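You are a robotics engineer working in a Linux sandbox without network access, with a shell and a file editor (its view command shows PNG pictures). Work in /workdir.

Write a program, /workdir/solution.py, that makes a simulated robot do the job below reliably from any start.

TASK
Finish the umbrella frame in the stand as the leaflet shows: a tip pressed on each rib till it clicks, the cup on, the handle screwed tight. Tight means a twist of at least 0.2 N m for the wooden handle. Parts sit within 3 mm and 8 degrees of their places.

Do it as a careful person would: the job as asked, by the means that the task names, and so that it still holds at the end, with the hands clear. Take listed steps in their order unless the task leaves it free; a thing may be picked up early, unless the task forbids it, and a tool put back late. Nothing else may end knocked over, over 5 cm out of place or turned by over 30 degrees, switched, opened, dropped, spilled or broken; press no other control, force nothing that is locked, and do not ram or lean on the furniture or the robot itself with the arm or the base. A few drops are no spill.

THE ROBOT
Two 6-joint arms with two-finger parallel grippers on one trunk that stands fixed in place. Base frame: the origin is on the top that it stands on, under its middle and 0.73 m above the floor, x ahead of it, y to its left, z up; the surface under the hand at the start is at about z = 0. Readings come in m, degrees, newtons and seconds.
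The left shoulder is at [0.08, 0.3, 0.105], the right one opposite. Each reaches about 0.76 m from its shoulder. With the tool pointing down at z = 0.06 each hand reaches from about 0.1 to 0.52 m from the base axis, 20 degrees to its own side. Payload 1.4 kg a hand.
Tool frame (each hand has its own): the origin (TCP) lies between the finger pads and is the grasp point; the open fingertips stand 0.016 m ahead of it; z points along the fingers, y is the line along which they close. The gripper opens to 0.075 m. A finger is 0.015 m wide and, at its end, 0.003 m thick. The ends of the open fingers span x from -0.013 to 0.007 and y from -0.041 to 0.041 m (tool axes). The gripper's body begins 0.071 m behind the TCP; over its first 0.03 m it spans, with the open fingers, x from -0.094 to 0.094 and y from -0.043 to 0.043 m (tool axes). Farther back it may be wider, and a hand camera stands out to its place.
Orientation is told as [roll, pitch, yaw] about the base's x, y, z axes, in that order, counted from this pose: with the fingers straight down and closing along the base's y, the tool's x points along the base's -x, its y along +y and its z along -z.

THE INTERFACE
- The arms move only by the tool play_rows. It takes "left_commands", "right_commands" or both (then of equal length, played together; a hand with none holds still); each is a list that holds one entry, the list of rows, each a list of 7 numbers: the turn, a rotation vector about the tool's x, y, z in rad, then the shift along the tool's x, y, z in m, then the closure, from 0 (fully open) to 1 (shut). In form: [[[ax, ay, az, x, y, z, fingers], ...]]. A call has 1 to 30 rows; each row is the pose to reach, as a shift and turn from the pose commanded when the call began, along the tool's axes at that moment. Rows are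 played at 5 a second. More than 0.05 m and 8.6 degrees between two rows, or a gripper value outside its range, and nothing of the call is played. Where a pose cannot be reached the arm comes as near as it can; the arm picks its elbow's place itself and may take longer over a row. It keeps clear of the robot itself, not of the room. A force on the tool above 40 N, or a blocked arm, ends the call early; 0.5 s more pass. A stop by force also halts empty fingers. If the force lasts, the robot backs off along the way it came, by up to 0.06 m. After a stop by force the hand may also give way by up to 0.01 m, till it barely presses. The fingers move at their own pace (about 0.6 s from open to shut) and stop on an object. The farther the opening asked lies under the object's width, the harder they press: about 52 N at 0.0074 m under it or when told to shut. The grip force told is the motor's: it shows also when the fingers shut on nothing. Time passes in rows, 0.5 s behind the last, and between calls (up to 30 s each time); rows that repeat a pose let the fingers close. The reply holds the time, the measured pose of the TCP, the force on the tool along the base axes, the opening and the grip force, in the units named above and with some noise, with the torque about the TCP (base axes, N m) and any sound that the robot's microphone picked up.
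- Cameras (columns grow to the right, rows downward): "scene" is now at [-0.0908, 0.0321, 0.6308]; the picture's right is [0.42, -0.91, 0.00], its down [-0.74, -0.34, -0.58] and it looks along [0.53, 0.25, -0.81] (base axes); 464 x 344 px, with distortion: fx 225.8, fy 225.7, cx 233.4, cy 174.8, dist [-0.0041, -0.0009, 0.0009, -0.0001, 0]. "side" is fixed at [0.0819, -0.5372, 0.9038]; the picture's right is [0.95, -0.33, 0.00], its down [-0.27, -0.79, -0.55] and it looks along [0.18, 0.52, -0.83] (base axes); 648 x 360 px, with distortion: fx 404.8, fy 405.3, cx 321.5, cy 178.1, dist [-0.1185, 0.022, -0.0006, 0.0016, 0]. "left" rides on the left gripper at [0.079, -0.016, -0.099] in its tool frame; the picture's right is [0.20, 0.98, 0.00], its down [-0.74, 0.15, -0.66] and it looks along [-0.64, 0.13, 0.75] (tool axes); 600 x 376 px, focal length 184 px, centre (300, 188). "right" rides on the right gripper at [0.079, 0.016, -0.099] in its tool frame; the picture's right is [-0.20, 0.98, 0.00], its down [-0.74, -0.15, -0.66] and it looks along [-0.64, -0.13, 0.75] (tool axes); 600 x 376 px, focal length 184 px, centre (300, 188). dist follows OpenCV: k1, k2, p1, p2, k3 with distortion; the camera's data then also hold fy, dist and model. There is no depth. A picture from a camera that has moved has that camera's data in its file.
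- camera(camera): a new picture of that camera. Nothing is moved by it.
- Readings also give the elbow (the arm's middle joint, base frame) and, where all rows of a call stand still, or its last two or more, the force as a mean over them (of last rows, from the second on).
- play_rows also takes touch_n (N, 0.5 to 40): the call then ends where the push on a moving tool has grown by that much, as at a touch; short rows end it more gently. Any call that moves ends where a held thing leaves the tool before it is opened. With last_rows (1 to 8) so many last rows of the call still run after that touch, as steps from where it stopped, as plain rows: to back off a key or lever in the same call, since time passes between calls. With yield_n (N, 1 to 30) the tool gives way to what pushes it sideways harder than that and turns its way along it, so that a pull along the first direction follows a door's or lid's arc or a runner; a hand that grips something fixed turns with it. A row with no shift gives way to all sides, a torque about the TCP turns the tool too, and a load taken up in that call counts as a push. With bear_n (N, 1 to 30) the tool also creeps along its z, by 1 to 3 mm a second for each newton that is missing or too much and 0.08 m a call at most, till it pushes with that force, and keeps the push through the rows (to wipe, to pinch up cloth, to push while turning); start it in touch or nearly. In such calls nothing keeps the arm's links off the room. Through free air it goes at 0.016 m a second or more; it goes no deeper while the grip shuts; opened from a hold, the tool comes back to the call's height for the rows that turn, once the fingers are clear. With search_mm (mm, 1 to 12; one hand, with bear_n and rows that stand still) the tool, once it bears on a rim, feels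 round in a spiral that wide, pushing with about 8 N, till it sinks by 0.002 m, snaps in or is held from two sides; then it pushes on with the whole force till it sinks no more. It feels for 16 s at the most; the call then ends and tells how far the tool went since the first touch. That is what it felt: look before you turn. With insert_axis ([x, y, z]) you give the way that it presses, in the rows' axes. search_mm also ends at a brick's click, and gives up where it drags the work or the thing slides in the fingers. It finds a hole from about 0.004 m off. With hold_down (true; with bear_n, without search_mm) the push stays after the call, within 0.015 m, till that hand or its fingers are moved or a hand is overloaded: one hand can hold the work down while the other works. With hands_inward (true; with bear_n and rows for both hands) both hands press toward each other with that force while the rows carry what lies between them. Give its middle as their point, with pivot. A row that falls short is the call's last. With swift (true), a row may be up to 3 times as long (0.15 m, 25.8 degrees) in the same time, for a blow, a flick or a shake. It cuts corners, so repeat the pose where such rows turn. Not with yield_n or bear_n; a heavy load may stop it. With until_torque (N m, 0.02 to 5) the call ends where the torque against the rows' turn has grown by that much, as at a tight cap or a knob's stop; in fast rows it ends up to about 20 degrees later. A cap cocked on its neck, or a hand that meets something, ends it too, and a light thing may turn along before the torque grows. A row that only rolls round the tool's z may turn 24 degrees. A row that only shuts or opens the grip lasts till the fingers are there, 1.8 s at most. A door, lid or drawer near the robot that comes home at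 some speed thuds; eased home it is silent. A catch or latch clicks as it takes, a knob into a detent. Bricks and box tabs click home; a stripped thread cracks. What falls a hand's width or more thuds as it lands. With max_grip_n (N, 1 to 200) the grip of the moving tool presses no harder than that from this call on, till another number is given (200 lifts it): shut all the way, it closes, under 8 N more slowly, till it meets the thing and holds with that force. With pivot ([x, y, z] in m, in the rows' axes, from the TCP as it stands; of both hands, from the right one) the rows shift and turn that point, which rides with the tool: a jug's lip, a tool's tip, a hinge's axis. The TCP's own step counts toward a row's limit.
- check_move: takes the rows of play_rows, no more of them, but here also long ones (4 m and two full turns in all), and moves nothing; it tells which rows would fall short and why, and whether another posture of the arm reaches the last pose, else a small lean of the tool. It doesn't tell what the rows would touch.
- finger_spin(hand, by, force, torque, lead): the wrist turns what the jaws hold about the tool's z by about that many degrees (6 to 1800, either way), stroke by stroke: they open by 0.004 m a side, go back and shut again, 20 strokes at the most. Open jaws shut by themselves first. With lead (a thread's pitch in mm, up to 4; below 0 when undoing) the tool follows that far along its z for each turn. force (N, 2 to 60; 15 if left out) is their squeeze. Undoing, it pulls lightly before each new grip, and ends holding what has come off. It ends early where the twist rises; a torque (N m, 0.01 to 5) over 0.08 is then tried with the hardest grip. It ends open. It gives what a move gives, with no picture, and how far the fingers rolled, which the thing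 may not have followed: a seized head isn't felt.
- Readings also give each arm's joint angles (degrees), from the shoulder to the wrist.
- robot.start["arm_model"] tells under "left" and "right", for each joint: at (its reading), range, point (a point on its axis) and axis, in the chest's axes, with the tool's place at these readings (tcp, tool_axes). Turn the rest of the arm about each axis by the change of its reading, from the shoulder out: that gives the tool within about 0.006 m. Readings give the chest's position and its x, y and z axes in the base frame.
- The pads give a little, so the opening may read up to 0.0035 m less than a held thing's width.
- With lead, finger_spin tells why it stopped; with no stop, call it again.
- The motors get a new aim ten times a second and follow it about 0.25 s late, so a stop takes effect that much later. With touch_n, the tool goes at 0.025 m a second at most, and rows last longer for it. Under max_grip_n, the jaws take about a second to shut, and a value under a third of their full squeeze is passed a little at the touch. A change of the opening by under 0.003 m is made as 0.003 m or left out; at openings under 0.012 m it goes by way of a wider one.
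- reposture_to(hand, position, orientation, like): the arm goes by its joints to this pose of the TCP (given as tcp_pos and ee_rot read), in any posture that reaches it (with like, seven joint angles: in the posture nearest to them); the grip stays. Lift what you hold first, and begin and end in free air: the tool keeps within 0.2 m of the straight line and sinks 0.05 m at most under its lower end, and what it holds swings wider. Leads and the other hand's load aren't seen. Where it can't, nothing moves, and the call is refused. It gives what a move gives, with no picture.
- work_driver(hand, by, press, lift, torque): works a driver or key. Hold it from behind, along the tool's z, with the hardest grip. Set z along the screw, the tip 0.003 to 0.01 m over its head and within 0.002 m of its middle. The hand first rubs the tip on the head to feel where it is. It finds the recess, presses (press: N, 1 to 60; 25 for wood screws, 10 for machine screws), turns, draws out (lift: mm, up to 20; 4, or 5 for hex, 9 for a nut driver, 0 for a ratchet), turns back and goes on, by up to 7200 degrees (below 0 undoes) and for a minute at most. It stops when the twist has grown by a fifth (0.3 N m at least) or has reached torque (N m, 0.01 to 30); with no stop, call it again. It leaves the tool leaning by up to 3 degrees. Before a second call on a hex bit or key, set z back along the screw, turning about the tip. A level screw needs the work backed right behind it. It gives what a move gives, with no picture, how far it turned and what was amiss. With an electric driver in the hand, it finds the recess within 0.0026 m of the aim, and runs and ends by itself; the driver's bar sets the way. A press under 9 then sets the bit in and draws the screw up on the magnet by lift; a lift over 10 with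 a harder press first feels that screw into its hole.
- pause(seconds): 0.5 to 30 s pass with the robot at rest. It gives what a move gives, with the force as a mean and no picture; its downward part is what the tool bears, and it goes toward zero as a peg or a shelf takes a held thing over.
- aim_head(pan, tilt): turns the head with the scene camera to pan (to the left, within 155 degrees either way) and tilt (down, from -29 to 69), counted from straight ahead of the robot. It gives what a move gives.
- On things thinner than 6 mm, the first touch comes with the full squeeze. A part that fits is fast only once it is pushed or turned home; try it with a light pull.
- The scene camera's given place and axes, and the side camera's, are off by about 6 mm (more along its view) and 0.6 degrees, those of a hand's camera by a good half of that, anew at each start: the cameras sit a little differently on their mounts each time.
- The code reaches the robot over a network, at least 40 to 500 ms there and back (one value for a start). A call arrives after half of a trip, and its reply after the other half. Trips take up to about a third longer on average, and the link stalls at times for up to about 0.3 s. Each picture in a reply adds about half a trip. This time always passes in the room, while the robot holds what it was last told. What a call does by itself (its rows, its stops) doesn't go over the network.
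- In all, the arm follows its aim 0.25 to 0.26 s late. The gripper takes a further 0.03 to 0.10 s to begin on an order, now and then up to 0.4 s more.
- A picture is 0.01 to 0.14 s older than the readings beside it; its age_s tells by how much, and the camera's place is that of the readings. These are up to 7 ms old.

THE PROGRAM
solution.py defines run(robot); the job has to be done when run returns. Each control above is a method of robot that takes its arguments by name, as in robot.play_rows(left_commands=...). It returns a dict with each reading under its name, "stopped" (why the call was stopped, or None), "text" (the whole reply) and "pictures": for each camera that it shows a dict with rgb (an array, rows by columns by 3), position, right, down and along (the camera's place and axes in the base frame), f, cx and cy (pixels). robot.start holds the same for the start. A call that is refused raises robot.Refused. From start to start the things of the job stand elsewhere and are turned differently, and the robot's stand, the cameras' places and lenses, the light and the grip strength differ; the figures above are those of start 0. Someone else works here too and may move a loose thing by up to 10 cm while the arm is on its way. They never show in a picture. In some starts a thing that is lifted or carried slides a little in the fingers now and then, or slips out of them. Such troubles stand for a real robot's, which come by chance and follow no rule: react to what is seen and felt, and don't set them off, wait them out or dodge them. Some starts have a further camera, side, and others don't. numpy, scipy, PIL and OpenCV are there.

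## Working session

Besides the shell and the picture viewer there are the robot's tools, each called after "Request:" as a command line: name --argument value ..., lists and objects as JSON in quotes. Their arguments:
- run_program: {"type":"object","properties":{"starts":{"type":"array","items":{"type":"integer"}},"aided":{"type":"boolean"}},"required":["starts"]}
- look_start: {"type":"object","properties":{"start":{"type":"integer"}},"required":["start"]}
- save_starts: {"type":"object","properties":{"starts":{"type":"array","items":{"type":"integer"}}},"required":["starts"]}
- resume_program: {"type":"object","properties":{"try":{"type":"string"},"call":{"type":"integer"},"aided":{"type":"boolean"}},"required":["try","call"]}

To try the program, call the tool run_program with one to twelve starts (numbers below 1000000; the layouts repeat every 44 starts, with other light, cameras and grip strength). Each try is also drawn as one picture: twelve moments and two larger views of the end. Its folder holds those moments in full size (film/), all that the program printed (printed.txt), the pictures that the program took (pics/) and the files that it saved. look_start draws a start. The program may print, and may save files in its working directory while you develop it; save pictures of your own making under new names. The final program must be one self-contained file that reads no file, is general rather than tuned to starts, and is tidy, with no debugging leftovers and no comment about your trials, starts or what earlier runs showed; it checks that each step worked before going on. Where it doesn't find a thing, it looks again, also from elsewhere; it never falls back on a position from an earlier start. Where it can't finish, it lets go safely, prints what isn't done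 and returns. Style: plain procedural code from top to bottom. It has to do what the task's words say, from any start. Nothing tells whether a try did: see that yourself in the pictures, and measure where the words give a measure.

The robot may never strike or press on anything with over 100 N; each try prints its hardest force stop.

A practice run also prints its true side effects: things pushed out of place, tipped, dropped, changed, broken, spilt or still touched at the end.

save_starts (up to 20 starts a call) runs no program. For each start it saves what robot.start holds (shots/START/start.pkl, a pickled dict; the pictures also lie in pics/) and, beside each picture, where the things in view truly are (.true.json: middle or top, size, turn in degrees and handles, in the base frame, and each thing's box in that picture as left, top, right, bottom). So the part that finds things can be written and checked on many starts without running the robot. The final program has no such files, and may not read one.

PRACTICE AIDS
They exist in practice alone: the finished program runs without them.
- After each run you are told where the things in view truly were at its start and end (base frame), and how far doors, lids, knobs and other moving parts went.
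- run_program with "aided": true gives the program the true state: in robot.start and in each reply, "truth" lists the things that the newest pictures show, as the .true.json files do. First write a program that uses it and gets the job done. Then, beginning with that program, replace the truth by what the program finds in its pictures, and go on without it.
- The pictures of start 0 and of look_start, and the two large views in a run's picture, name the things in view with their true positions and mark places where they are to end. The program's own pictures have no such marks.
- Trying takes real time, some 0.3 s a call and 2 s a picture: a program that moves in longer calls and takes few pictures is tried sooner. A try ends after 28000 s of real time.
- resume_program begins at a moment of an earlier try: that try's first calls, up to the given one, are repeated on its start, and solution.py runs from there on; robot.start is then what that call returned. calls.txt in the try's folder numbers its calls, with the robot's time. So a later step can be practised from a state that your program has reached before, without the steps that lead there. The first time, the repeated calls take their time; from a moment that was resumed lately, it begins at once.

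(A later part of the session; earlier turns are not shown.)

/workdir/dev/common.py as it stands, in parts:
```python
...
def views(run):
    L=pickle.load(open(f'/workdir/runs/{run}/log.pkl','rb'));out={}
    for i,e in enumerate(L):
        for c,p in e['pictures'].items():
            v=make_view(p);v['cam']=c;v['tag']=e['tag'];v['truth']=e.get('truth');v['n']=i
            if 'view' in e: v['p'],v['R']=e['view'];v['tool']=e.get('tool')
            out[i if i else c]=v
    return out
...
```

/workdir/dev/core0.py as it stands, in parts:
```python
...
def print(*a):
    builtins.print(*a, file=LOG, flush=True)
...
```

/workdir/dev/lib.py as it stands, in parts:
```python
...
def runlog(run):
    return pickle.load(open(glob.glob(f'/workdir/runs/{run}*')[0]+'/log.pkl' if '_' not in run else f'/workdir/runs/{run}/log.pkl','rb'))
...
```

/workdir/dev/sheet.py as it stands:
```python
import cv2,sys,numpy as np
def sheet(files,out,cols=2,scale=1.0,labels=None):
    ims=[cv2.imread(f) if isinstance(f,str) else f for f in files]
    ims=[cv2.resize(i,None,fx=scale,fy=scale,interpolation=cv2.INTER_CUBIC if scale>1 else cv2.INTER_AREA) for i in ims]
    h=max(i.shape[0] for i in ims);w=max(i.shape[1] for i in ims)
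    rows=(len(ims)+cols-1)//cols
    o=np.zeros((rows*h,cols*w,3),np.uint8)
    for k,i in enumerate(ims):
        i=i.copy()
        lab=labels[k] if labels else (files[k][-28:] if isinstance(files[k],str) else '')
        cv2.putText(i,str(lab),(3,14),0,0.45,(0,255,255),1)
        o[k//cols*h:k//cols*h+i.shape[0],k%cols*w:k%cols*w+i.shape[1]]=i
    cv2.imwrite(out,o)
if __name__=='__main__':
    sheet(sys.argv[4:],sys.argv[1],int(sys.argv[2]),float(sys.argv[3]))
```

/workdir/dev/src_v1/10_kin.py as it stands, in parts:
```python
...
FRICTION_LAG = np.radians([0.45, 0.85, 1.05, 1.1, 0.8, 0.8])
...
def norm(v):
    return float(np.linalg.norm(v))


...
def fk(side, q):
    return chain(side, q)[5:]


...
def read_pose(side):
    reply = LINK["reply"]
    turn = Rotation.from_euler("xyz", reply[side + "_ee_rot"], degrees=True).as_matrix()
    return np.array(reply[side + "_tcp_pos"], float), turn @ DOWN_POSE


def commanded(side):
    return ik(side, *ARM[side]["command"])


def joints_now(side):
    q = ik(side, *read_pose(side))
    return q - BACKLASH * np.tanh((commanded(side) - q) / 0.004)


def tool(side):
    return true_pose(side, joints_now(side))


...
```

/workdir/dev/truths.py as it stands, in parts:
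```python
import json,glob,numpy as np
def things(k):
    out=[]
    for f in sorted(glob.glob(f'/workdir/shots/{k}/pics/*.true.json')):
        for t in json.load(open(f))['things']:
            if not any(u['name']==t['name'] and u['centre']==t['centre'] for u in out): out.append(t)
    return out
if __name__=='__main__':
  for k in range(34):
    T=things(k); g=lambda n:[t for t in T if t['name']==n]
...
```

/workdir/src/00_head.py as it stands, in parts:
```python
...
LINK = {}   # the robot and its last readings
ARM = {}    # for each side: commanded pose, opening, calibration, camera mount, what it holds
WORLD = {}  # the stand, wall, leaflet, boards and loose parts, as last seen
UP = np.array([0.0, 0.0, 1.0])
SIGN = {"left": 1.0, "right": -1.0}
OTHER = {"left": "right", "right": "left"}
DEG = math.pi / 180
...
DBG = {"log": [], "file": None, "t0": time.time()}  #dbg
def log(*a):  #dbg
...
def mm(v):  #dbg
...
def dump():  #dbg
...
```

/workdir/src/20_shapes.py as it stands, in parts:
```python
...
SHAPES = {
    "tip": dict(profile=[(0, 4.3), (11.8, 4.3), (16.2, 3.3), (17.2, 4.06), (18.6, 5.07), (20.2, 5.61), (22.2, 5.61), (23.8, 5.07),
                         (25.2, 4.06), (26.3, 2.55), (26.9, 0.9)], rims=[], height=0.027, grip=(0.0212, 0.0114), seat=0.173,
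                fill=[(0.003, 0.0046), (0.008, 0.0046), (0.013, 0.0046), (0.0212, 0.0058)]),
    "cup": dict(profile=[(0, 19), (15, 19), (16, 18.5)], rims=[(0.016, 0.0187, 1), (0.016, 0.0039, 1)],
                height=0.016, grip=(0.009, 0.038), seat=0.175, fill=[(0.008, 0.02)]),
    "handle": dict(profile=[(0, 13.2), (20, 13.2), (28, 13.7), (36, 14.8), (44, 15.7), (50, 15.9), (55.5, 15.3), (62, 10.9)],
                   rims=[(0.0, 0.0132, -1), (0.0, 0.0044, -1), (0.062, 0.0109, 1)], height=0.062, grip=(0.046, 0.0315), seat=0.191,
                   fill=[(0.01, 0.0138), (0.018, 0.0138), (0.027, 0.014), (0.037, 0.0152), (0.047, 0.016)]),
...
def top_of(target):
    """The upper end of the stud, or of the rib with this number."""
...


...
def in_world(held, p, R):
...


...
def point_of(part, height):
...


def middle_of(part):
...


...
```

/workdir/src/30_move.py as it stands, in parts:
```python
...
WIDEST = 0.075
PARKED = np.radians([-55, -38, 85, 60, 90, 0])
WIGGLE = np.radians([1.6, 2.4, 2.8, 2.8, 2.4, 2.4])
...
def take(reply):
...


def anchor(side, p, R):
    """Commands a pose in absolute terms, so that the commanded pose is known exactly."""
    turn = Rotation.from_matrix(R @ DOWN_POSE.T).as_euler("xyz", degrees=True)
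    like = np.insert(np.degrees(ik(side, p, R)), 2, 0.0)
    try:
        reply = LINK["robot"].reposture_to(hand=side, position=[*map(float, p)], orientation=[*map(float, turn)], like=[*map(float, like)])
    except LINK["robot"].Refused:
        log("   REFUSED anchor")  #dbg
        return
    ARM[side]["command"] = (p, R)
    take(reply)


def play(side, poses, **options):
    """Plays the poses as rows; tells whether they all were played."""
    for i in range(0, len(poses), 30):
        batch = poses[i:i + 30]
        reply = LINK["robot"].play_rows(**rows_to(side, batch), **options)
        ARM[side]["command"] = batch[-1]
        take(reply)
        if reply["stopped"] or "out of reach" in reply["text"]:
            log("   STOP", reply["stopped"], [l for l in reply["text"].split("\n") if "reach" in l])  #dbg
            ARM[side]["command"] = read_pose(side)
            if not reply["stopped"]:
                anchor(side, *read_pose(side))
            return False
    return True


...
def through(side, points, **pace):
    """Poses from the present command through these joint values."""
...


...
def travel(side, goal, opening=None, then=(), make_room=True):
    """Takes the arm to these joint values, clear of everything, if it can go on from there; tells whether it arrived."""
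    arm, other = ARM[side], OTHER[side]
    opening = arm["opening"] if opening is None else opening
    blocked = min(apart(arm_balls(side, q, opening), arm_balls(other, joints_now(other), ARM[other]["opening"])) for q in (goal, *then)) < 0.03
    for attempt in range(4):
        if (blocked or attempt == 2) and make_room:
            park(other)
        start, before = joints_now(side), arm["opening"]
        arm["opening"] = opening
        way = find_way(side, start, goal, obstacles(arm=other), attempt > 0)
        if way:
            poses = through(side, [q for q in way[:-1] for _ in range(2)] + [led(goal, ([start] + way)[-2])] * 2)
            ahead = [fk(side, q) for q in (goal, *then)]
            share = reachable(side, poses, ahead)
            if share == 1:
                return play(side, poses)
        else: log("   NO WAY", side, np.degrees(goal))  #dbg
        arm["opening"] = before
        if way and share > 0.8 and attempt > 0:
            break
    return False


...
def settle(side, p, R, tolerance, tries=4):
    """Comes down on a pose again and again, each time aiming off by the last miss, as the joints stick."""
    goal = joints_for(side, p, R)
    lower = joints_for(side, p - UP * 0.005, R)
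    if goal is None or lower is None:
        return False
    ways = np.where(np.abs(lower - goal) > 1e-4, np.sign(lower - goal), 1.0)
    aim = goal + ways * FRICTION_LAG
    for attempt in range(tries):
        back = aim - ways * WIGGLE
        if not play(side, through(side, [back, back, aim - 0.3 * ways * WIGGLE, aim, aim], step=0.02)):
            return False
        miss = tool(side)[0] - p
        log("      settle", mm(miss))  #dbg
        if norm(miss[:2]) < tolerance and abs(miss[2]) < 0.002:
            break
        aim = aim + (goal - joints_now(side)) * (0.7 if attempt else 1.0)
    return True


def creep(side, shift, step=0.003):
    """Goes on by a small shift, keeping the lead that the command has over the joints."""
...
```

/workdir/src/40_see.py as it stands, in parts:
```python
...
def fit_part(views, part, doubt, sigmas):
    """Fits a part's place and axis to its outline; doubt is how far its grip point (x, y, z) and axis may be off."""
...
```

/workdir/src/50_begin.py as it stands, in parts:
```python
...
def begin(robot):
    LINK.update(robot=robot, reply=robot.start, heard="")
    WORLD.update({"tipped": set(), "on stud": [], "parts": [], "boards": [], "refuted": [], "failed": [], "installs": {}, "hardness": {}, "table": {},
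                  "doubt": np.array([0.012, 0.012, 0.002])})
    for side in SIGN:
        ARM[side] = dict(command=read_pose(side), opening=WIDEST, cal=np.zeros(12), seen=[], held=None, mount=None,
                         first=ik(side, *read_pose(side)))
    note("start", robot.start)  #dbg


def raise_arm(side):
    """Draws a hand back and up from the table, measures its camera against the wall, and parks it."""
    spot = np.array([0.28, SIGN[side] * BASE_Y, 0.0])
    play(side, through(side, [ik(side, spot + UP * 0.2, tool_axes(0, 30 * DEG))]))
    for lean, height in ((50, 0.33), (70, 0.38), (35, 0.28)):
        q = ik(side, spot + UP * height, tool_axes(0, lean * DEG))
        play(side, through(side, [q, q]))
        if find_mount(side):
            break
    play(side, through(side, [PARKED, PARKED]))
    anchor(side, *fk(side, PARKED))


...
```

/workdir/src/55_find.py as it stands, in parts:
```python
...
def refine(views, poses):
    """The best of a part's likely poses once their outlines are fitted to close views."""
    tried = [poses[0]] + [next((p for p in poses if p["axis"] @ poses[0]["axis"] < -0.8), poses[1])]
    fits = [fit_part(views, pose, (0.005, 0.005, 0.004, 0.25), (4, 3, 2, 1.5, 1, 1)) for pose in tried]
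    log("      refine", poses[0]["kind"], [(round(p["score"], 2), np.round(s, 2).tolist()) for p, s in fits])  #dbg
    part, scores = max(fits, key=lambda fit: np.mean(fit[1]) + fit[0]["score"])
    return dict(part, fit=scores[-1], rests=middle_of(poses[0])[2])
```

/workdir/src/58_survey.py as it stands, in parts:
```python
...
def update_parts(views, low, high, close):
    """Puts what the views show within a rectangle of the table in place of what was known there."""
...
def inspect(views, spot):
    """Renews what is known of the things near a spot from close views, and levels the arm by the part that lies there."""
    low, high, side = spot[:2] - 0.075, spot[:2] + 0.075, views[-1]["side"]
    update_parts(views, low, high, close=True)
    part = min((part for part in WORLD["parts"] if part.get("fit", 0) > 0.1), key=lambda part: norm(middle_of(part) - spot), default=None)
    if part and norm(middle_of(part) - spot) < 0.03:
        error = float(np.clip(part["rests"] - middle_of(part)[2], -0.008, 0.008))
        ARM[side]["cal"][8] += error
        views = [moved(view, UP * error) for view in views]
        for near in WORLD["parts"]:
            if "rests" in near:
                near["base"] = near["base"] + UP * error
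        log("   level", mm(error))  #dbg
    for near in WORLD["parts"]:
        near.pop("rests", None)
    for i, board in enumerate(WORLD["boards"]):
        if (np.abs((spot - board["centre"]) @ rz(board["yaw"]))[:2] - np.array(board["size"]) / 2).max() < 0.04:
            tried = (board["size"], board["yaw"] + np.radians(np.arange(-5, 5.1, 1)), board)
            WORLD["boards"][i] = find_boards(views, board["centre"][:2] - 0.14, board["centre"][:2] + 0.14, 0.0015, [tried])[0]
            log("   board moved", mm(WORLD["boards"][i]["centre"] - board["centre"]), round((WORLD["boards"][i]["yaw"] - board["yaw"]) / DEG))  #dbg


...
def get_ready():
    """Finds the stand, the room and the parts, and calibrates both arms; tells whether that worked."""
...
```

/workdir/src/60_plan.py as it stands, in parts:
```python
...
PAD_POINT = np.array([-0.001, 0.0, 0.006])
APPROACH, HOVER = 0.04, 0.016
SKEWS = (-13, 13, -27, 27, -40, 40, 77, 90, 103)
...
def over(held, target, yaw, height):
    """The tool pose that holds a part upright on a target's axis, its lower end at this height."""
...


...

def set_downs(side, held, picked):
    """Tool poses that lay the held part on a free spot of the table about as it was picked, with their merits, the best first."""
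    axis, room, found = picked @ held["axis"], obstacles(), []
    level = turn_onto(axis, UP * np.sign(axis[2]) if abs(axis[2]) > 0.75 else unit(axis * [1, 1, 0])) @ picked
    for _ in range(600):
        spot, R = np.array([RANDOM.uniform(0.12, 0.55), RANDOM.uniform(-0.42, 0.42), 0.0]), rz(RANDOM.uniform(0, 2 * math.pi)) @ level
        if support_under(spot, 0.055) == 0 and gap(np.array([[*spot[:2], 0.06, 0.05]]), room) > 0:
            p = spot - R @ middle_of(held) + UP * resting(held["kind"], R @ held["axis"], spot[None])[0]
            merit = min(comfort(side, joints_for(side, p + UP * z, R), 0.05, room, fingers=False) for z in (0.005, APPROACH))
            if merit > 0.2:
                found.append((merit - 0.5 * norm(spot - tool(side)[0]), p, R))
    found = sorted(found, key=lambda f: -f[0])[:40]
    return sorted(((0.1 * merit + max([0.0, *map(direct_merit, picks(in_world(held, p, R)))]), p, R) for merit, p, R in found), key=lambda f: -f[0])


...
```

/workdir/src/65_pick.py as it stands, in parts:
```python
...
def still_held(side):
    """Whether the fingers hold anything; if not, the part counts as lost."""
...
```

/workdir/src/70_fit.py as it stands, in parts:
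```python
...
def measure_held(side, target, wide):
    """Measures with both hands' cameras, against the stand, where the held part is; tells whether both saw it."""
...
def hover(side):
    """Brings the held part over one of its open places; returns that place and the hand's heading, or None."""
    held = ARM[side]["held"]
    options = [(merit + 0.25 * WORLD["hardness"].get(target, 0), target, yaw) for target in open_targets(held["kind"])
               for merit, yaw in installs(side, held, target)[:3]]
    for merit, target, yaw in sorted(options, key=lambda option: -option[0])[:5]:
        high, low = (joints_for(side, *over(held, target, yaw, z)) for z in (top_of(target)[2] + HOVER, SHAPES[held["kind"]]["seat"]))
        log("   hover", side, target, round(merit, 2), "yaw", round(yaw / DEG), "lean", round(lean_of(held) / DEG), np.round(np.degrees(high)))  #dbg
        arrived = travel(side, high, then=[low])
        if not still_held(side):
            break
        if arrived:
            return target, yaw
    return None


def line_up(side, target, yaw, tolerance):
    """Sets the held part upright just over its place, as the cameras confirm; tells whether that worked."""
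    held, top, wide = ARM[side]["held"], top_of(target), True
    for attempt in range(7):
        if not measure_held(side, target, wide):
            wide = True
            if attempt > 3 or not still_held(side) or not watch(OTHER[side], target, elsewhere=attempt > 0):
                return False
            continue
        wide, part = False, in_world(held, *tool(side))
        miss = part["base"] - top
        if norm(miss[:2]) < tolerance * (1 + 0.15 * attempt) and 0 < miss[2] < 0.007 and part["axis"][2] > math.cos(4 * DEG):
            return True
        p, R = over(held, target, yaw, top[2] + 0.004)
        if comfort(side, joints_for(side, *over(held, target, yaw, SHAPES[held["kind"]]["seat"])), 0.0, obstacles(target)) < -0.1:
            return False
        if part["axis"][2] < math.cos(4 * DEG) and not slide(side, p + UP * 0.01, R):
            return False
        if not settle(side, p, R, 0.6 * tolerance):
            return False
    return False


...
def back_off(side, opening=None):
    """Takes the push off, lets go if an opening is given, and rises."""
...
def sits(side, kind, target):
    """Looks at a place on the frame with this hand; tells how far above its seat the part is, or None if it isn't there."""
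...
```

```bash
cd /workdir; for s in 4 6; do echo; grep -E "\] (B|Bslow|C) " runs/023_start$s/log.txt | sed -e 's/  */ /g' -e 's/cmd \[[^]]*\]//' -e 's/meas \[[^]]*\]//' | cut -c1-150 | awk -v s=$s 's==4 || NR>18'; done
```

```text
[60 57s] B   lag [ 0.52 1. 0.92 -1.5 0.97 0.75] [-1. -0.6 -1.6]
[61 59s] B   lag [ 0.56 1.15 0.72 -1.35 1. 0.8 ] [-1.6 -0.7 -1.6]
[62 61s] B   lag [ 0.65 0.67 1.18 -1.42 1.09 0.79] [-0.1 0.6 -1.5]
[63 63s] B   lag [ 0.61 0.93 0.99 -1.4 1.05 0.79] [-0.8 0. -1.1]
[64 65s] B   lag [ 0.84 0.73 1.2 -1.61 1.28 0.81] [-0.8 1.2 -1.6]
[65 67s] B   lag [ 0.8 1. 0.66 -0.94 1.23 0.86] [-1.6 0.6 -1.5]
[66 70s] Bslow   lag [ 0.44 0.7 0.96 -1.23 0.89 0.65] [ 0.1 -0.5 -2.3]
[67 72s] Bslow   lag [ 0.51 0.74 0.98 -1.08 0.96 0.67] [ 0.1 -0.1 -1.3]
[68 75s] Bslow   lag [ 0.39 0.93 1.13 -1.44 0.83 0.73] [-0. -0.7 -0.1]
[69 77s] Bslow   lag [ 0.55 0.77 1.06 -1.11 1.08 0.85] [ 0.2 0. -0.5]
[70 80s] Bslow   lag [ 0.58 0.81 1.14 -1.32 1.12 0.68] [ 0.1 -0.1 -0.4]
[71 83s] Bslow   lag [ 0.57 0.58 1. -0.96 0.91 0.76] [ 0.2 0.7 -1.7]
[73 88s] C   lag [-0.13 -0.06 0.08 -0.41 -0.24 -0.12] [-0. -0.5 -1.3]
[75 94s] C   lag [ 0.02 -0.29 0.15 -0.04 0.11 -0.06] [ 0.9 0.2 -0.9]
[77 99s] C   lag [-0.02 -0.32 0.06 -0.02 0.07 -0.02] [ 0.8 0. -1.8]
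[79 105s] C   lag [-0.22 -0.02 -0.3 -0.37 -0.22 -0.1 ] [-0.6 -1.6 -4. ]
[81 110s] C   lag [-0.04 0.02 -0.11 -0.1 -0.05 -0.02] [-0.3 -0.4 -1.1]
[83 116s] C   lag [ 0.12 -0.11 -0.28 -0.3 0.01 -0. ] [-1.3 0.2 -4.2]
[141 169s] B   lag [ 0.54 0.69 0.73 -1.06 0.8 0.83] [-1.4 0.2 -2.4]
[142 170s] B   lag [ 0.26 0.97 0.33 -0.83 0.9 0.46] [-0.9 2.6 -2.5]
[143 172s] B   lag [ 0.28 0.98 0.82 -0.86 0.61 0.69] [ 0.3 0.6 -0.2]
[144 174s] B   lag [ 0.32 0.98 0.78 -0.92 0.66 0.82] [-0.2 0.6 -0.4]
[145 176s] B   lag [ 0.38 0.94 1.01 -1.1 0.72 0.69] [0. 0.4 0.4]
[146 178s] B   lag [ 0.52 0.86 1.58 -1.29 0.68 0.64] [ 1. -1.3 2.5]
[147 181s] Bslow   lag [ 0.37 0.82 0.83 -0.91 0.65 0.77] [-0.1 0.2 -1.1]
[148 183s] Bslow   lag [ 0.53 0.89 0.83 -0.95 0.97 0.83] [-0.3 0.2 -0.7]
[149 186s] Bslow   lag [ 0.3 0.88 0.66 -0.69 0.73 0.71] [ 0.4 0.7 -1.5]
[150 188s] Bslow   lag [ 0.45 0.86 1.19 -0.99 0.82 0.76] [ 1. -0.4 0.8]
[151 191s] Bslow   lag [ 0.22 0.88 0.93 -0.97 0.58 0.54] [ 0.5 0.9 -0.3]
[152 194s] Bslow   lag [ 0.45 0.87 1.05 -1.06 0.84 0.75] [0.2 0.1 0.2]
[154 199s] C   lag [ 0.16 0.04 -0.15 -0.02 0.15 -0.09] [-0.9 -0. -0.4]
[156 204s] C   lag [-0.19 -0.48 -0.08 0.08 -0.46 -0.24] [ 0. 0.1 -3.2]
[158 209s] C   lag [ 0.01 -0.68 0.03 -0.21 -0.06 0.04] [-0.8 0.2 -3.9]
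[160 215s] C   lag [-0.02 -0.4 -0.4 -0.14 0.1 -0.18] [-1.8 1.7 -4.2]
[162 220s] C   lag [ 0.1 0.65 0.11 -0.21 0.05 0.16] [-0.7 -0.3 4.4]
[164 225s] C   lag [-0.03 -0.5 -0.26 0.11 -0.01 -0.09] [-0.5 0.6 -4.1]

[141 196s] B   lag [ 0.16 0.8 1. -1.17 0.58 0.86] [ 0.1 1.3 -0.5]
[142 198s] B   lag [ 0.04 0.69 1.45 -1.4 0.6 0.55] [1.5 1.7 0.9]
[143 200s] B   lag [ 0.17 0.77 0.85 -0.96 0.84 0.67] [ 0.7 1.9 -1.3]
[144 202s] B   lag [ 0.2 0.89 0.56 -1.01 0.59 0.79] [-1.1 1.8 -2. ]
[145 204s] B   lag [ 0.53 0.92 0.97 -1.05 0.68 0.93] [-0.6 -0.7 0.1]
[146 206s] B   lag [ 0.19 0.89 1.33 -1.37 0.72 0.7 ] [0.8 1.3 1.5]
[147 208s] Bslow   lag [ 0.43 0.9 0.55 -0.81 0.7 0.93] [-1. 0.3 -1.9]
[148 211s] Bslow   lag [ 0.41 1. 0.15 -0.5 0.77 0.81] [-1.2 0.9 -3.1]
[149 214s] Bslow   lag [ 0.43 0.84 0.54 -0.73 0.78 0.83] [-0.6 0.4 -2.3]
[150 217s] Bslow   lag [ 0.2 0.86 0.72 -0.84 0.54 0.7 ] [ 0.1 1. -1.4]
[151 219s] Bslow   lag [ 0.27 0.87 0.97 -1. 0.64 0.78] [ 0.4 0.6 -0.2]
[152 222s] Bslow   lag [ 0.3 0.85 0.82 -0.83 0.58 0.9 ] [ 0.2 0.2 -1. ]
[154 228s] C   lag [ 0.07 0. -0.3 -0.24 0.08 -0.09] [-2.1 1.1 -1.4]
[156 234s] C   lag [ 0.11 -0.45 -0.18 -0.13 -0.19 -0.05] [-1.8 -0.3 -3.5]
[158 239s] C   lag [ 0.15 -0.14 -0.34 -0.07 -0.07 0.09] [-2.2 -0.1 -2.4]
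[160 245s] C   lag [ 0.01 -0.15 -0.6 0.11 0.17 0.24] [-1.8 1.4 -3.6]
[162 250s] C   lag [-0.17 0.4 -0.21 -0.04 -0.09 -0.12] [-0.5 1.4 1.4]
[164 256s] C   lag [ 0. -0.37 0.02 -0.09 -0.02 -0.06] [-0.3 0.2 -2.1]
```

```bash
cd /workdir; cat > dev/w2.py <<'E'
exec(open('/workdir/dev/lib.py').read())
L=runlog('022_start6')
for i in (77,78,79,80,81):
    e=L[i]; print(i,e['tag'],e.get('right_tcp_pos'),e.get('left_tcp_pos'),e.get('stopped'))
print(L[78]['text'])
print(L[183]['text'])
E
python3 dev/w2.py; dev/lg 022 4 "refine|  part |board|locate|settle" | cut -c1-210 | sed -n '60,135p'
```

```text
77 move [0.3429, -0.1272, 0.1989] [0.33, -0.0203, 0.1967] None
78 move [0.3429, -0.1275, 0.1988] [0.3298, -0.0203, 0.1937] stopped in row 5 (left hand): the arm was blocked; the commanded pose is now the measured one
79 check None None None
80 move [0.3429, -0.1276, 0.1988] [0.3299, -0.0197, 0.1869] stopped in row 10 (left hand): the arm was blocked; the commanded pose is now the measured one
81 move [0.3429, -0.1276, 0.1988] [0.33, -0.0197, 0.1876] None
t: 120.9
left_tcp_pos: [0.3298, -0.0203, 0.1937]
left_ee_rot: [-6.2, -80.5, -41.9]
left_wrist_force: [0.8, -0.6, 0.1]
left_mean force: [1.94, -1.5, 6.22]
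left_moment: [0.02, 0.06, -0.01]
left_grip_width: 0.0097
left_grasp_force: 51.0
left_joint angles: [50.8, -15.2, 0.0, 138.2, -23.5, 92.6, 1.5]
left_elbow: [0.029, 0.3379, 0.36]
right_tcp_pos: [0.3429, -0.1275, 0.1988]
right_ee_rot: [1.9, -47.3, 2.2]
right_wrist_force: [0.1, -0.2, -0.4]
right_mean force: [0.27, -0.02, 1.22]
right_moment: [0.01, -0.04, 0.0]
right_grip_width: 0.0749
right_grasp_force: 0.1
right_joint angles: [40.6, -14.7, 0.0, 109.6, 43.7, 115.5, 27.8]
right_elbow: [0.0239, -0.3301, 0.36]
left joints allow a turn about the tool's z of: [120.0, -110.0]
chest position: [0.0001, -0.0001, 0.1048]
chest axes: [[1.0, 0.0, 0.0], [0.0, 1.0, 0.0], [0.0, 0.0, 1.0]]
head pan, tilt: [0.0, 55.1]
stops so far: 1
stopped in row 5 (left hand): the arm was blocked; the commanded pose is now the measured one
right hand would fall short: row 3, 4, 5, 6 (row 3: the arm would meet the robot's body; short by 0.016 m and 3.0 degrees; no clear posture reaches the last pose from here; it does with the tool turned by [-14.0, 2.0, -5.0] degrees about the base axes)
[221 300s]       bear 14 [ -4.3   0.1 163.5] [-1.13, 1.12, 15.62] 0.0098 | true [-4.7  0.  -9. ] 2
[225 305s]    sits right tip 4 [ 0.1 -0.   0.4] [0.63] | true [0.  0.  0.9] 1
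[225 305s] === MOUNT 1 True
[225 305s] PICK tip [155. 195.   6.] yaw -126 tilt 90 score 0.68 fit 0.00 err [-2.7 -0.9  0.6] 85 left merit 0.76 direct 0.57 skew 0 lean 95 open 22.6 
[231 311s]    level -1.2
[231 311s] PICK tip [154. 198.   6.] yaw -121 tilt 89 score 0.79 fit 0.32 err [-2.9  2.2  0.6] 85 left merit 0.76 direct 0.76 skew 0 lean 94 open 22.6 here
[236 321s]       come down True [-1.4 -0.   1.3] [0.1, -0.2, 12.1]
[238 322s]       between tip [149. 202.   5.] yaw -125 tilt 89 score 0.79 fit 0.32 err [-1.2  1.2  0.3] 85 [0.29] miss [-1.2  5.4 -1.6]
[244 332s]       come down True [-0.6 -0.3  0.7] [0.4, -1.3, 10.6]
[246 333s]       between tip [149. 202.   5.] yaw -125 tilt 89 score 0.79 fit 0.32 err [-1.4  1.5  0.2] 85 [0.27] miss [-0.7 -0.3 -0.1]
[250 337s]    in hand left 0.0098 [ 0.2  1.8 13.2] [-0.9929 -0.0802  0.0881] -> [1.5 0.6 9.8] [-0.9792 -0.0589  0.1943] [0.37]
[250 337s]    hover left 2 0.7 yaw 300 lean 101 [ 30. -23. 157. -60.  60.  12.]
[252 343s]    watch right [0.71, 0.66, 0.66] 49
[256 345s]    held [ 3.1  1.3 -3.1] [-0.0157  0.0684  0.9975] [0.25 0.57] in tool [-0.8 -0.1 10.8] 94 | true [-1.1 -0.8  2.4] 5
[263 354s]    held [-0.3 -0.1 -0. ] [0.0109 0.0032 0.9999] [0.46 0.56] in tool [-0.7 -0.1 11.3] 93 | true [-0.1 -0.   1.5] 2
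[269 362s]    held [-0.1  0.  -0.1] [-0.0209  0.0225  0.9995] [0.44 0.57] in tool [-1.3 -0.1 11.1] 91 | true [-0.4 -0.7  1.4] 3
[275 370s]    held [-0.  -0.1 -0.1] [ 0.049  -0.0454  0.9978] [0.45 0.57] in tool [-1.2 -0.5 10.8] 93 | true [-0.4 -0.7  1.4] 4
[281 377s]    held [ 0.6 -1.2  0.9] [-0.0479  0.0766  0.9959] [0.47 0.56] in tool [-0.6 -0.2 10.9] 87 | true [-0.1 -0.2  1.3] 6
[288 386s]    held [-0.6  2.4  1.5] [ 0.0016 -0.0491  0.9988] [0.42 0.54] in tool [-0.9  0.8 10.4] 89 | true [ 0.4 -0.3  1. ] 2
[294 394s]    held [-5.   3.3 -0.2] [ 0.1361 -0.2263  0.9645] [0.43 0.6 ] in tool [-1.4  0.3 10.9] 104 | true [-0.1 -0.8  1.8] 14
[299 403s]    hover left 2 0.5 yaw 324 lean 104 [ 52. -22. 161. -66. 105.   4.]
[301 405s]    watch right [0.83, 0.83, 0.83] 52
[305 408s]    held [-1.9 -0.7  6.9] [ 0.1629 -0.0715  0.984 ] [0.58 0.47] in tool [-1.2  1.1 12.2] 112 | true [0.3 0.4 1.2] 6
[305 408s]    SET DOWN left 1.18 [317.3 296.8  16.3]
[311 421s] PICK tip [316. 295.   6.] yaw 11 tilt 90 score 0.70 fit 0.00 err [ 7.1 11.7  0.5] 85 left merit 1.10 direct 1.10 skew 0 lean 85 open 22.6 
[317 425s]    level 0.9
[317 425s] PICK tip [304. 284.   6.] yaw -5 tilt 91 score 0.79 fit 0.52 err [-4.8  1.   0.6] 85 left merit 1.10 direct 1.10 skew 0 lean 86 open 22.6 
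[323 429s]    level 2.7
[323 429s] PICK tip [306. 286.   6.] yaw -6 tilt 88 score 0.85 fit 0.44 err [-2.7  2.1  0.6] 85 left merit 1.10 direct 1.10 skew 0 lean 83 open 22.6 here
[328 439s]       come down True [1.7 0.6 3.7] [2.3, -0.1, 10.9]
[330 440s]       between tip [305. 285.   5.] yaw -5 tilt 89 score 0.85 fit 0.44 err [-4.6  0.8  0. ] 85 [0.45] miss [-2.3  0.9 -1. ]
[334 444s]    in hand left 0.0098 [ 0.9 -0.9 11.2] [-0.9951  0.0232 -0.0964] -> [ 1.   0.6 11.2] [-0.9905  0.031  -0.1343] [0.53]
[334 444s]    hover left 2 1.09 yaw 312 lean 82 [ 42. -31. 141. -15.  83.   1.]
[338 448s]    held [-5.6  2.1 -1.1] [ 0.0203 -0.0395  0.999 ] [0.58 0.57] in tool [1.9 1.6 9.5] 82 | true [ 0.7 -0.4  1.4] 1
[344 456s]    held [-2.6 -0.6  6.2] [ 0.043  -0.0277  0.9987] [0.5  0.49] in tool [ 2.3 -0.2  9.6] 85 | true [-0.1  0.   0.7] 1
[350 464s]    held [-0.5 -0.8  0.3] [0.0434 0.0136 0.999 ] [0.59 0.56] in tool [ 1.3 -0.2  9.5] 85 | true [ 0.1 -0.6  1.8] 4
[356 472s]    held [-2.2  0.5  1.4] [ 0.0569 -0.0095  0.9983] [0.52 0.59] in tool [ 0.9 -0.2  9.9] 87 | true [ 0.5 -0.6  0.9] 3
[362 480s]    held [-0.3 -0.1  0.2] [ 0.0696 -0.0603  0.9958] [0.55 0.56] in tool [ 1.5  1.2 10. ] 92 | true [-0.3 -0.9  1.6] 3
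[369 488s]    held [-0.5  1.5  0.1] [-0.0355 -0.0781  0.9963] [0.54 0.6 ] in tool [1.2 0.1 9.7] 93 | true [ 0.1 -0.5  1.6] 3
[376 497s]    held [-0.5  0.7 -0.1] [0.0248 0.0319 0.9992] [0.57 0.56] in tool [ 1.2 -0.  10.2] 92 | true [-0.2  0.1  1.4] 6
[380 505s]    hover left 2 1.04 yaw 312 lean 92 [ 42. -31. 151. -35.  82.  -1.]
[384 506s]    held [-3.1  1.1  1.5] [ 0.0276 -0.0252  0.9993] [0.55 0.57] in tool [ 0.9 -0.4  9.5] 92 | true [ 0.2 -0.3  1. ] 2
[390 514s]    held [-2.1 -1.2  1.5] [ 0.0327 -0.0365  0.9988] [0.55 0.55] in tool [ 0.9  1.3 10. ] 94 | true [ 0.3 -0.7  0.9] 1
[396 522s]    held [-0.4  0.4 -0.2] [-0.0002  0.0083  1.    ] [0.52 0.58] in tool [0.3 0.4 9.9] 93 | true [-0.4 -0.5  1.3] 4
[402 530s]    held [-1.1  1.6  1. ] [ 0.028  -0.0714  0.9971] [0.52 0.59] in tool [ 0.6 -0.2 10.1] 97 | true [ 0.3 -0.3  1.4] 2
[409 539s]    held [-0.3  0.4  0. ] [-0.0167 -0.0313  0.9994] [0.53 0.58] in tool [ 1.2  0.9 10.4] 97 | true [ 0.4 -0.1  1.5] 2
[411 542s]       bear 4 [ -0.9  -0.6 182.4] [2.48, -1.28, 3.96] 0.0098 | true [-0.4 -0.7  0.9] 3
[412 544s]       bear 8 [ -0.9   1.  175.5] [0.19, -0.26, 9.04] 0.0098 | true [-0.2  0.8 -2. ] 4
[414 546s]    HEARD snap
[414 546s]    STOP stopped in row 6 (left hand): the arm was blocked; the commanded pose is now the measured one []
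[414 546s]       bear 14 [ -0.1   0.3 172. ] [-0.45, 0.28, 15.06] 0.0098 | true [ 0.4  0.1 -0.5] 4
[418 550s]    sits right tip 2 [-0.3  0.1  0.7] [0.56] | true [-0.3  0.   1.2] 1
[418 550s] === MOUNT 2 True
[418 550s] real time 612 cpu 60
```

```bash
cd /workdir; dev/lg 022 4 "refine|  part |board|locate" | cut -c1-210 | grep -B14 -m1 "bear 14 \[ -4.3"
```

```text
[203 278s]    held [-2.2  3.1  1.4] [ 0.0402 -0.0653  0.9971] [0.56 0.67] in tool [-2.1 -0.2 13.2] 63 | true [-0.7  0.2  0.9] 5
[205 282s]       settle [ 0.6 -0.9 -5.2]
[206 283s]       settle [ 0.7 -0.9 -4.7]
[207 285s]       settle [-0.7 -1.  -2.8]
[208 286s]       settle [-0.7  1.7  0.2]
[210 286s]    held [-1.   2.4  3.9] [ 0.0016 -0.0249  0.9997] [0.6  0.71] in tool [-1.6 -0.4 13. ] 64 | true [-0.   0.1  1.4] 2
[211 289s]       settle [ 0.1  0.2 -4.7]
[212 290s]       settle [ 0.4 -0.2 -4.4]
[213 292s]       settle [-0.1 -0.4 -4.6]
[214 293s]       settle [-0.5  0.  -3.5]
[216 293s]    held [-1.   0.4  0.1] [ 0.0167 -0.0113  0.9998] [0.6  0.63] in tool [-1.3 -0.4 13. ] 65 | true [-0.8  0.3  0.6] 2
[218 297s]       bear 4 [ -0.3   0.7 178. ] [-1.3, 1.32, 4.98] 0.0098 | true [-1.   0.9 -0.5] 1
[219 298s]       bear 8 [ -3.5  -0.8 174.7] [-1.36, 1.73, 10.42] 0.0098 | true [-4.1 -0.7 -2.8] 1
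[221 300s]    HEARD snap
[221 300s]       bear 14 [ -4.3   0.1 163.5] [-1.13, 1.12, 15.62] 0.0098 | true [-4.7  0.  -9. ] 2
```

```bash
cd /workdir; python3 - <<'E'
import re
def sub(f, a, b, n=1):
    s=open(f).read(); assert a in s, (f,a); open(f,'w').write(s.replace(a,b) if n==0 else s.replace(a,b,n))
f='src/30_move.py'
sub(f,'''def anchor(side, p, R):
    """Commands a pose in absolute terms, so that the commanded pose is known exactly."""
    turn''','''def anchor(side):
    """After a stop the commanded pose is known only roughly; this commands it anew in absolute terms."""
    if not ARM[side]["adrift"]:
        return
    p, R = ARM[side]["command"]
    turn''')
sub(f,'''    ARM[side]["command"] = (p, R)
    take(reply)
''','''    ARM[side]["adrift"] = False
    take(reply)
''')
sub(f,'''            ARM[side]["command"] = read_pose(side)
            if not reply["stopped"]:
                anchor(side, *read_pose(side))
            return False''','''            for each in SIGN if reply["stopped"] else [side]:
                ARM[each].update(command=read_pose(each), adrift=True)
            return False''')
sub(f,'''    for attempt in range(4):
        if (blocked''','''    anchor(side)
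    arm["bias"] = np.zeros(6)
    for attempt in range(4):
        if (blocked''')
sub(f,'''    aim = goal + ways * FRICTION_LAG
    for attempt in range(tries):
        back = aim - ways * WIGGLE
        if not play(side, through(side, [back, back, aim - 0.3 * ways * WIGGLE, aim, aim], step=0.02)):
            return False
        miss = tool(side)[0] - p
        log("      settle", mm(miss))  #dbg
        if norm(miss[:2]) < tolerance and abs(miss[2]) < 0.002:
            break
        aim = aim + (goal - joints_now(side)) * (0.7 if attempt else 1.0)
    return True''','''    anchor(side)
    for _ in range(tries):
        aim = goal + ways * FRICTION_LAG + ARM[side]["bias"]
        if not play(side, through(side, [aim - share * ways * WIGGLE for share in (1, 1, 0.5, 0.32, 0.2, 0.12, 0.06, 0.02, 0)], step=0.02)):
            return False
        miss = tool(side)[0] - p
        log("      settle", mm(miss), np.degrees(commanded(side) - joints_now(side)).round(1))  #dbg
        ARM[side]["bias"] = np.clip(ARM[side]["bias"] + 0.5 * (goal - joints_now(side)), -1.5 * DEG, 1.5 * DEG)
        if norm(miss[:2]) < tolerance and abs(miss[2]) < 0.002:
            break
    return True''')
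f='src/50_begin.py'
sub(f,'''opening=WIDEST, cal=np.zeros(12), seen=[], held=None, mount=None,
                         first''','''adrift=True, bias=np.zeros(6), opening=WIDEST, cal=np.zeros(12), seen=[], held=None,
                         mount=None, first''')
sub(f,'''    anchor(side, *fk(side, PARKED))
''','')
f='src/55_find.py'
sub(f,'''    fits = [fit_part(views, pose, (0.005, 0.005, 0.004, 0.25), (4, 3, 2, 1.5, 1, 1)) for pose in tried]''',
'''    fits = [fit_part(views[-1:], pose, (0.005, 0.005, 0.0004, 0.2), (4, 3, 2, 1.5, 1, 1)) for pose in tried]''')
sub(f,'''    return dict(part, fit=scores[-1], rests=middle_of(poses[0])[2])''','''    return dict(part, fit=scores[-1])''')
sub(f,'fitted to close views.','fitted to the last view.')
f='src/58_survey.py'
s=open(f).read()
a=s.index('    """Renews what is known of the things near'); b=s.index('    for i, board in enumerate(WORLD["boards"]):')
s=s[:a]+'''    """Renews what is known of the things near a spot from close views."""
    update_parts(views, spot[:2] - 0.075, spot[:2] + 0.075, close=True)
'''+s[b:]
open(f,'w').write(s)
f='src/65_pick.py'
s=open(f).read()
a=s.index('    if not still_held(side):\n        return False\n    part, scores = see_in_hand'); b=s.index('def set_down')
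s=s[:a]+'    return still_held(side)\n\n\n'+s[b:]
open(f,'w').write(s)
sub('src/60_plan.py','APPROACH, HOVER = 0.04, 0.016','APPROACH, HOVER = 0.04, 0.018')
f='src/20_shapes.py'
sub(f,'seat=0.173,','seat=0.173, mouth=0.0,')
sub(f,'seat=0.175,','seat=0.175, mouth=0.015,')
sub(f,'seat=0.191,','seat=0.191, mouth=0.0,')
f='src/70_fit.py'
sub(f,'''        miss = part["base"] - top
''','''        miss = point_of(part, mouth) - top
''')
sub(f,'held, top, wide = ARM[side]["held"], top_of(target), True','held, top, wide = ARM[side]["held"], top_of(target), True\n    mouth = SHAPES[held["kind"]]["mouth"]')
sub(f,'over(held, target, yaw, top[2] + 0.004)','over(held, target, yaw, top[2] + 0.004 - mouth)')
E
grep -n "anchor" src/*; cat > dev/x5.py <<'E'
def tr(kind):
    return [(mm(np.array(t["centre"]) - DBG["stand0"]), t["yaw"], t["tilt"]) for t in DBG["truth"] if t["name"] == NAMES[kind]]
NAMES={'tip':'red rib tip','cup':'silver tip cup','handle':'wooden handle','stand':'frame stand'}
def fit_cup(side, target, yaw):
    if not line_up(side, target, yaw, 0.0006):
        return False
    line = tool(side)
    for k in range(8):
        creep(side, -UP * 0.004)
        log("   down", mm(in_world(ARM[side]["held"], *tool(side))["base"] - top_of(target) * [1, 1, 0]), LINK["reply"][side + "_wrist_force"], tr("cup"))
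    measure_held(side, target, False)
    back_off(side, 0.06)
    sits(OTHER[side], "cup", target); sits(side, "cup", target)
    WORLD["on stud"].append("cup")
    return True
def fit_handle(side, target, yaw):
    if not line_up(side, target, yaw, 0.0006):
        return False
    line = tool(side)
    for k in range(6):
        creep(side, -UP * 0.004)
        log("   down", mm(in_world(ARM[side]["held"], *tool(side))["base"] - top_of(target) * [1, 1, 0]), LINK["reply"][side + "_wrist_force"], tr("handle"))
    measure_held(side, target, False)
    return True
def run(robot):
  try:
    begin(robot)
    get_ready()
    log("=== MOUNT cup", mount("cup", fit_cup))
    log("=== MOUNT handle", mount("handle", fit_handle))
  except Exception:
    import traceback; log(traceback.format_exc())
  finally:
    dump()
E
python3 dev/build.py dev dev/x5.py
```

```text
src/30_move.py:23:def anchor(side):
src/30_move.py:33:        log("   REFUSED anchor")  #dbg
src/30_move.py:142:    anchor(side)
src/30_move.py:182:    anchor(side)
1841 lines
```

Request:
run_program --starts '[4,6]' --aided true

```text
start 4: the program ran to its end; ended at 216 s after 146 calls; force stops 0; side effects: tip handle is still touched; picture: runs/024_start4/film.png
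truly, at the start (base frame, m): silver tip cup middle [0.248, -0.193, 0.008], turned -122.0 degrees; red rib tip middle [0.471, 0.076, 0.005], turned 14.0 degrees; red rib tip middle [0.342, 0.255, 0.005], turned -138.0 degrees; red rib tip middle [0.312, 0.2, 0.026], turned -90.0 degrees; red rib tip middle [0.312, 0.14, 0.026], turned -90.0 degrees; red rib tip middle [0.362, 0.2, 0.026], turned -90.0 degrees; red rib tip middle [0.362, 0.14, 0.026], turned -90.0 degrees; red rib tip middle [0.305, 0.172, 0.017], turned 33.0 degrees; red rib tip middle [0.136, 0.139, 0.005], turned 175.0 degrees; wooden handle middle [0.361, -0.188, 0.027], turned 164.0 degrees; handle board middle [0.339, -0.22, 0.012], turned -105.0 degrees; tipping leaflet middle [0.561, -0.31, 0.133], turned -84.0 degrees; tip board middle [0.337, 0.17, 0.01], turned -90.0 degrees; frame stand middle [0.337, -0.03, 0.105], turned -90.0 degrees
truly, at the end (base frame, m): silver tip cup middle [0.338, -0.029, 0.186], turned -134.0 degrees; red rib tip middle [0.471, 0.076, 0.005], turned 14.0 degrees; red rib tip middle [0.342, 0.255, 0.005], turned -138.0 degrees; red rib tip middle [0.312, 0.2, 0.026], turned -90.0 degrees; red rib tip middle [0.312, 0.14, 0.026], turned -90.0 degrees; red rib tip middle [0.362, 0.2, 0.026], turned -90.0 degrees; red rib tip middle [0.362, 0.14, 0.026], turned -90.0 degrees; red rib tip middle [0.305, 0.172, 0.017], turned 33.0 degrees; red rib tip middle [0.136, 0.139, 0.005], turned 175.0 degrees; wooden handle middle [0.338, -0.029, 0.23], turned -144.0 degrees; frame stand middle [0.338, -0.03, 0.105], turned -90.0 degrees; tip board middle [0.337, 0.17, 0.01], turned -90.0 degrees; handle board middle [0.341, -0.221, 0.012], turned -105.0 degrees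; tipping leaflet middle [0.561, -0.31, 0.133], turned -84.0 degrees

start 6: the program ran to its end; ended at 276 s after 164 calls; force stops 0; side effects: tip handle is still touched; picture: runs/024_start6/film.png
truly, at the start (base frame, m): silver tip cup middle [0.423, -0.174, 0.008], turned 56.0 degrees; red rib tip middle [0.538, 0.293, 0.005], turned -47.0 degrees; red rib tip middle [0.149, 0.181, 0.005], turned 99.0 degrees; red rib tip middle [0.362, 0.2, 0.026], turned -90.0 degrees; red rib tip middle [0.362, 0.14, 0.026], turned -90.0 degrees; red rib tip middle [0.412, 0.2, 0.026], turned -90.0 degrees; red rib tip middle [0.412, 0.14, 0.026], turned -90.0 degrees; red rib tip middle [0.306, 0.319, 0.005], turned 175.0 degrees; red rib tip middle [0.295, 0.03, 0.005], turned -55.0 degrees; wooden handle middle [0.281, -0.244, 0.015], turned 98.0 degrees; handle board middle [0.394, -0.234, 0.012], turned -93.0 degrees; tip board middle [0.387, 0.17, 0.01], turned -90.0 degrees; tipping leaflet middle [0.606, -0.306, 0.133], turned -90.0 degrees; frame stand middle [0.387, -0.03, 0.105], turned -90.0 degrees
truly, at the end (base frame, m): silver tip cup middle [0.387, -0.03, 0.186], turned 3.0 degrees; red rib tip middle [0.149, 0.181, 0.005], turned 99.0 degrees; red rib tip middle [0.362, 0.2, 0.026], turned -90.0 degrees; red rib tip middle [0.362, 0.14, 0.026], turned -90.0 degrees; red rib tip middle [0.412, 0.2, 0.026], turned -90.0 degrees; red rib tip middle [0.306, 0.319, 0.005], turned 175.0 degrees; red rib tip middle [0.295, 0.03, 0.005], turned -55.0 degrees; wooden handle middle [0.387, -0.03, 0.23], turned -150.0 degrees; frame stand middle [0.387, -0.03, 0.105], turned -90.0 degrees; tip board middle [0.387, 0.17,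 0.01], turned -90.0 degrees; handle board middle [0.394, -0.234, 0.012], turned -93.0 degrees; tipping leaflet middle [0.606, -0.306, 0.133], turned -90.0 degrees
```

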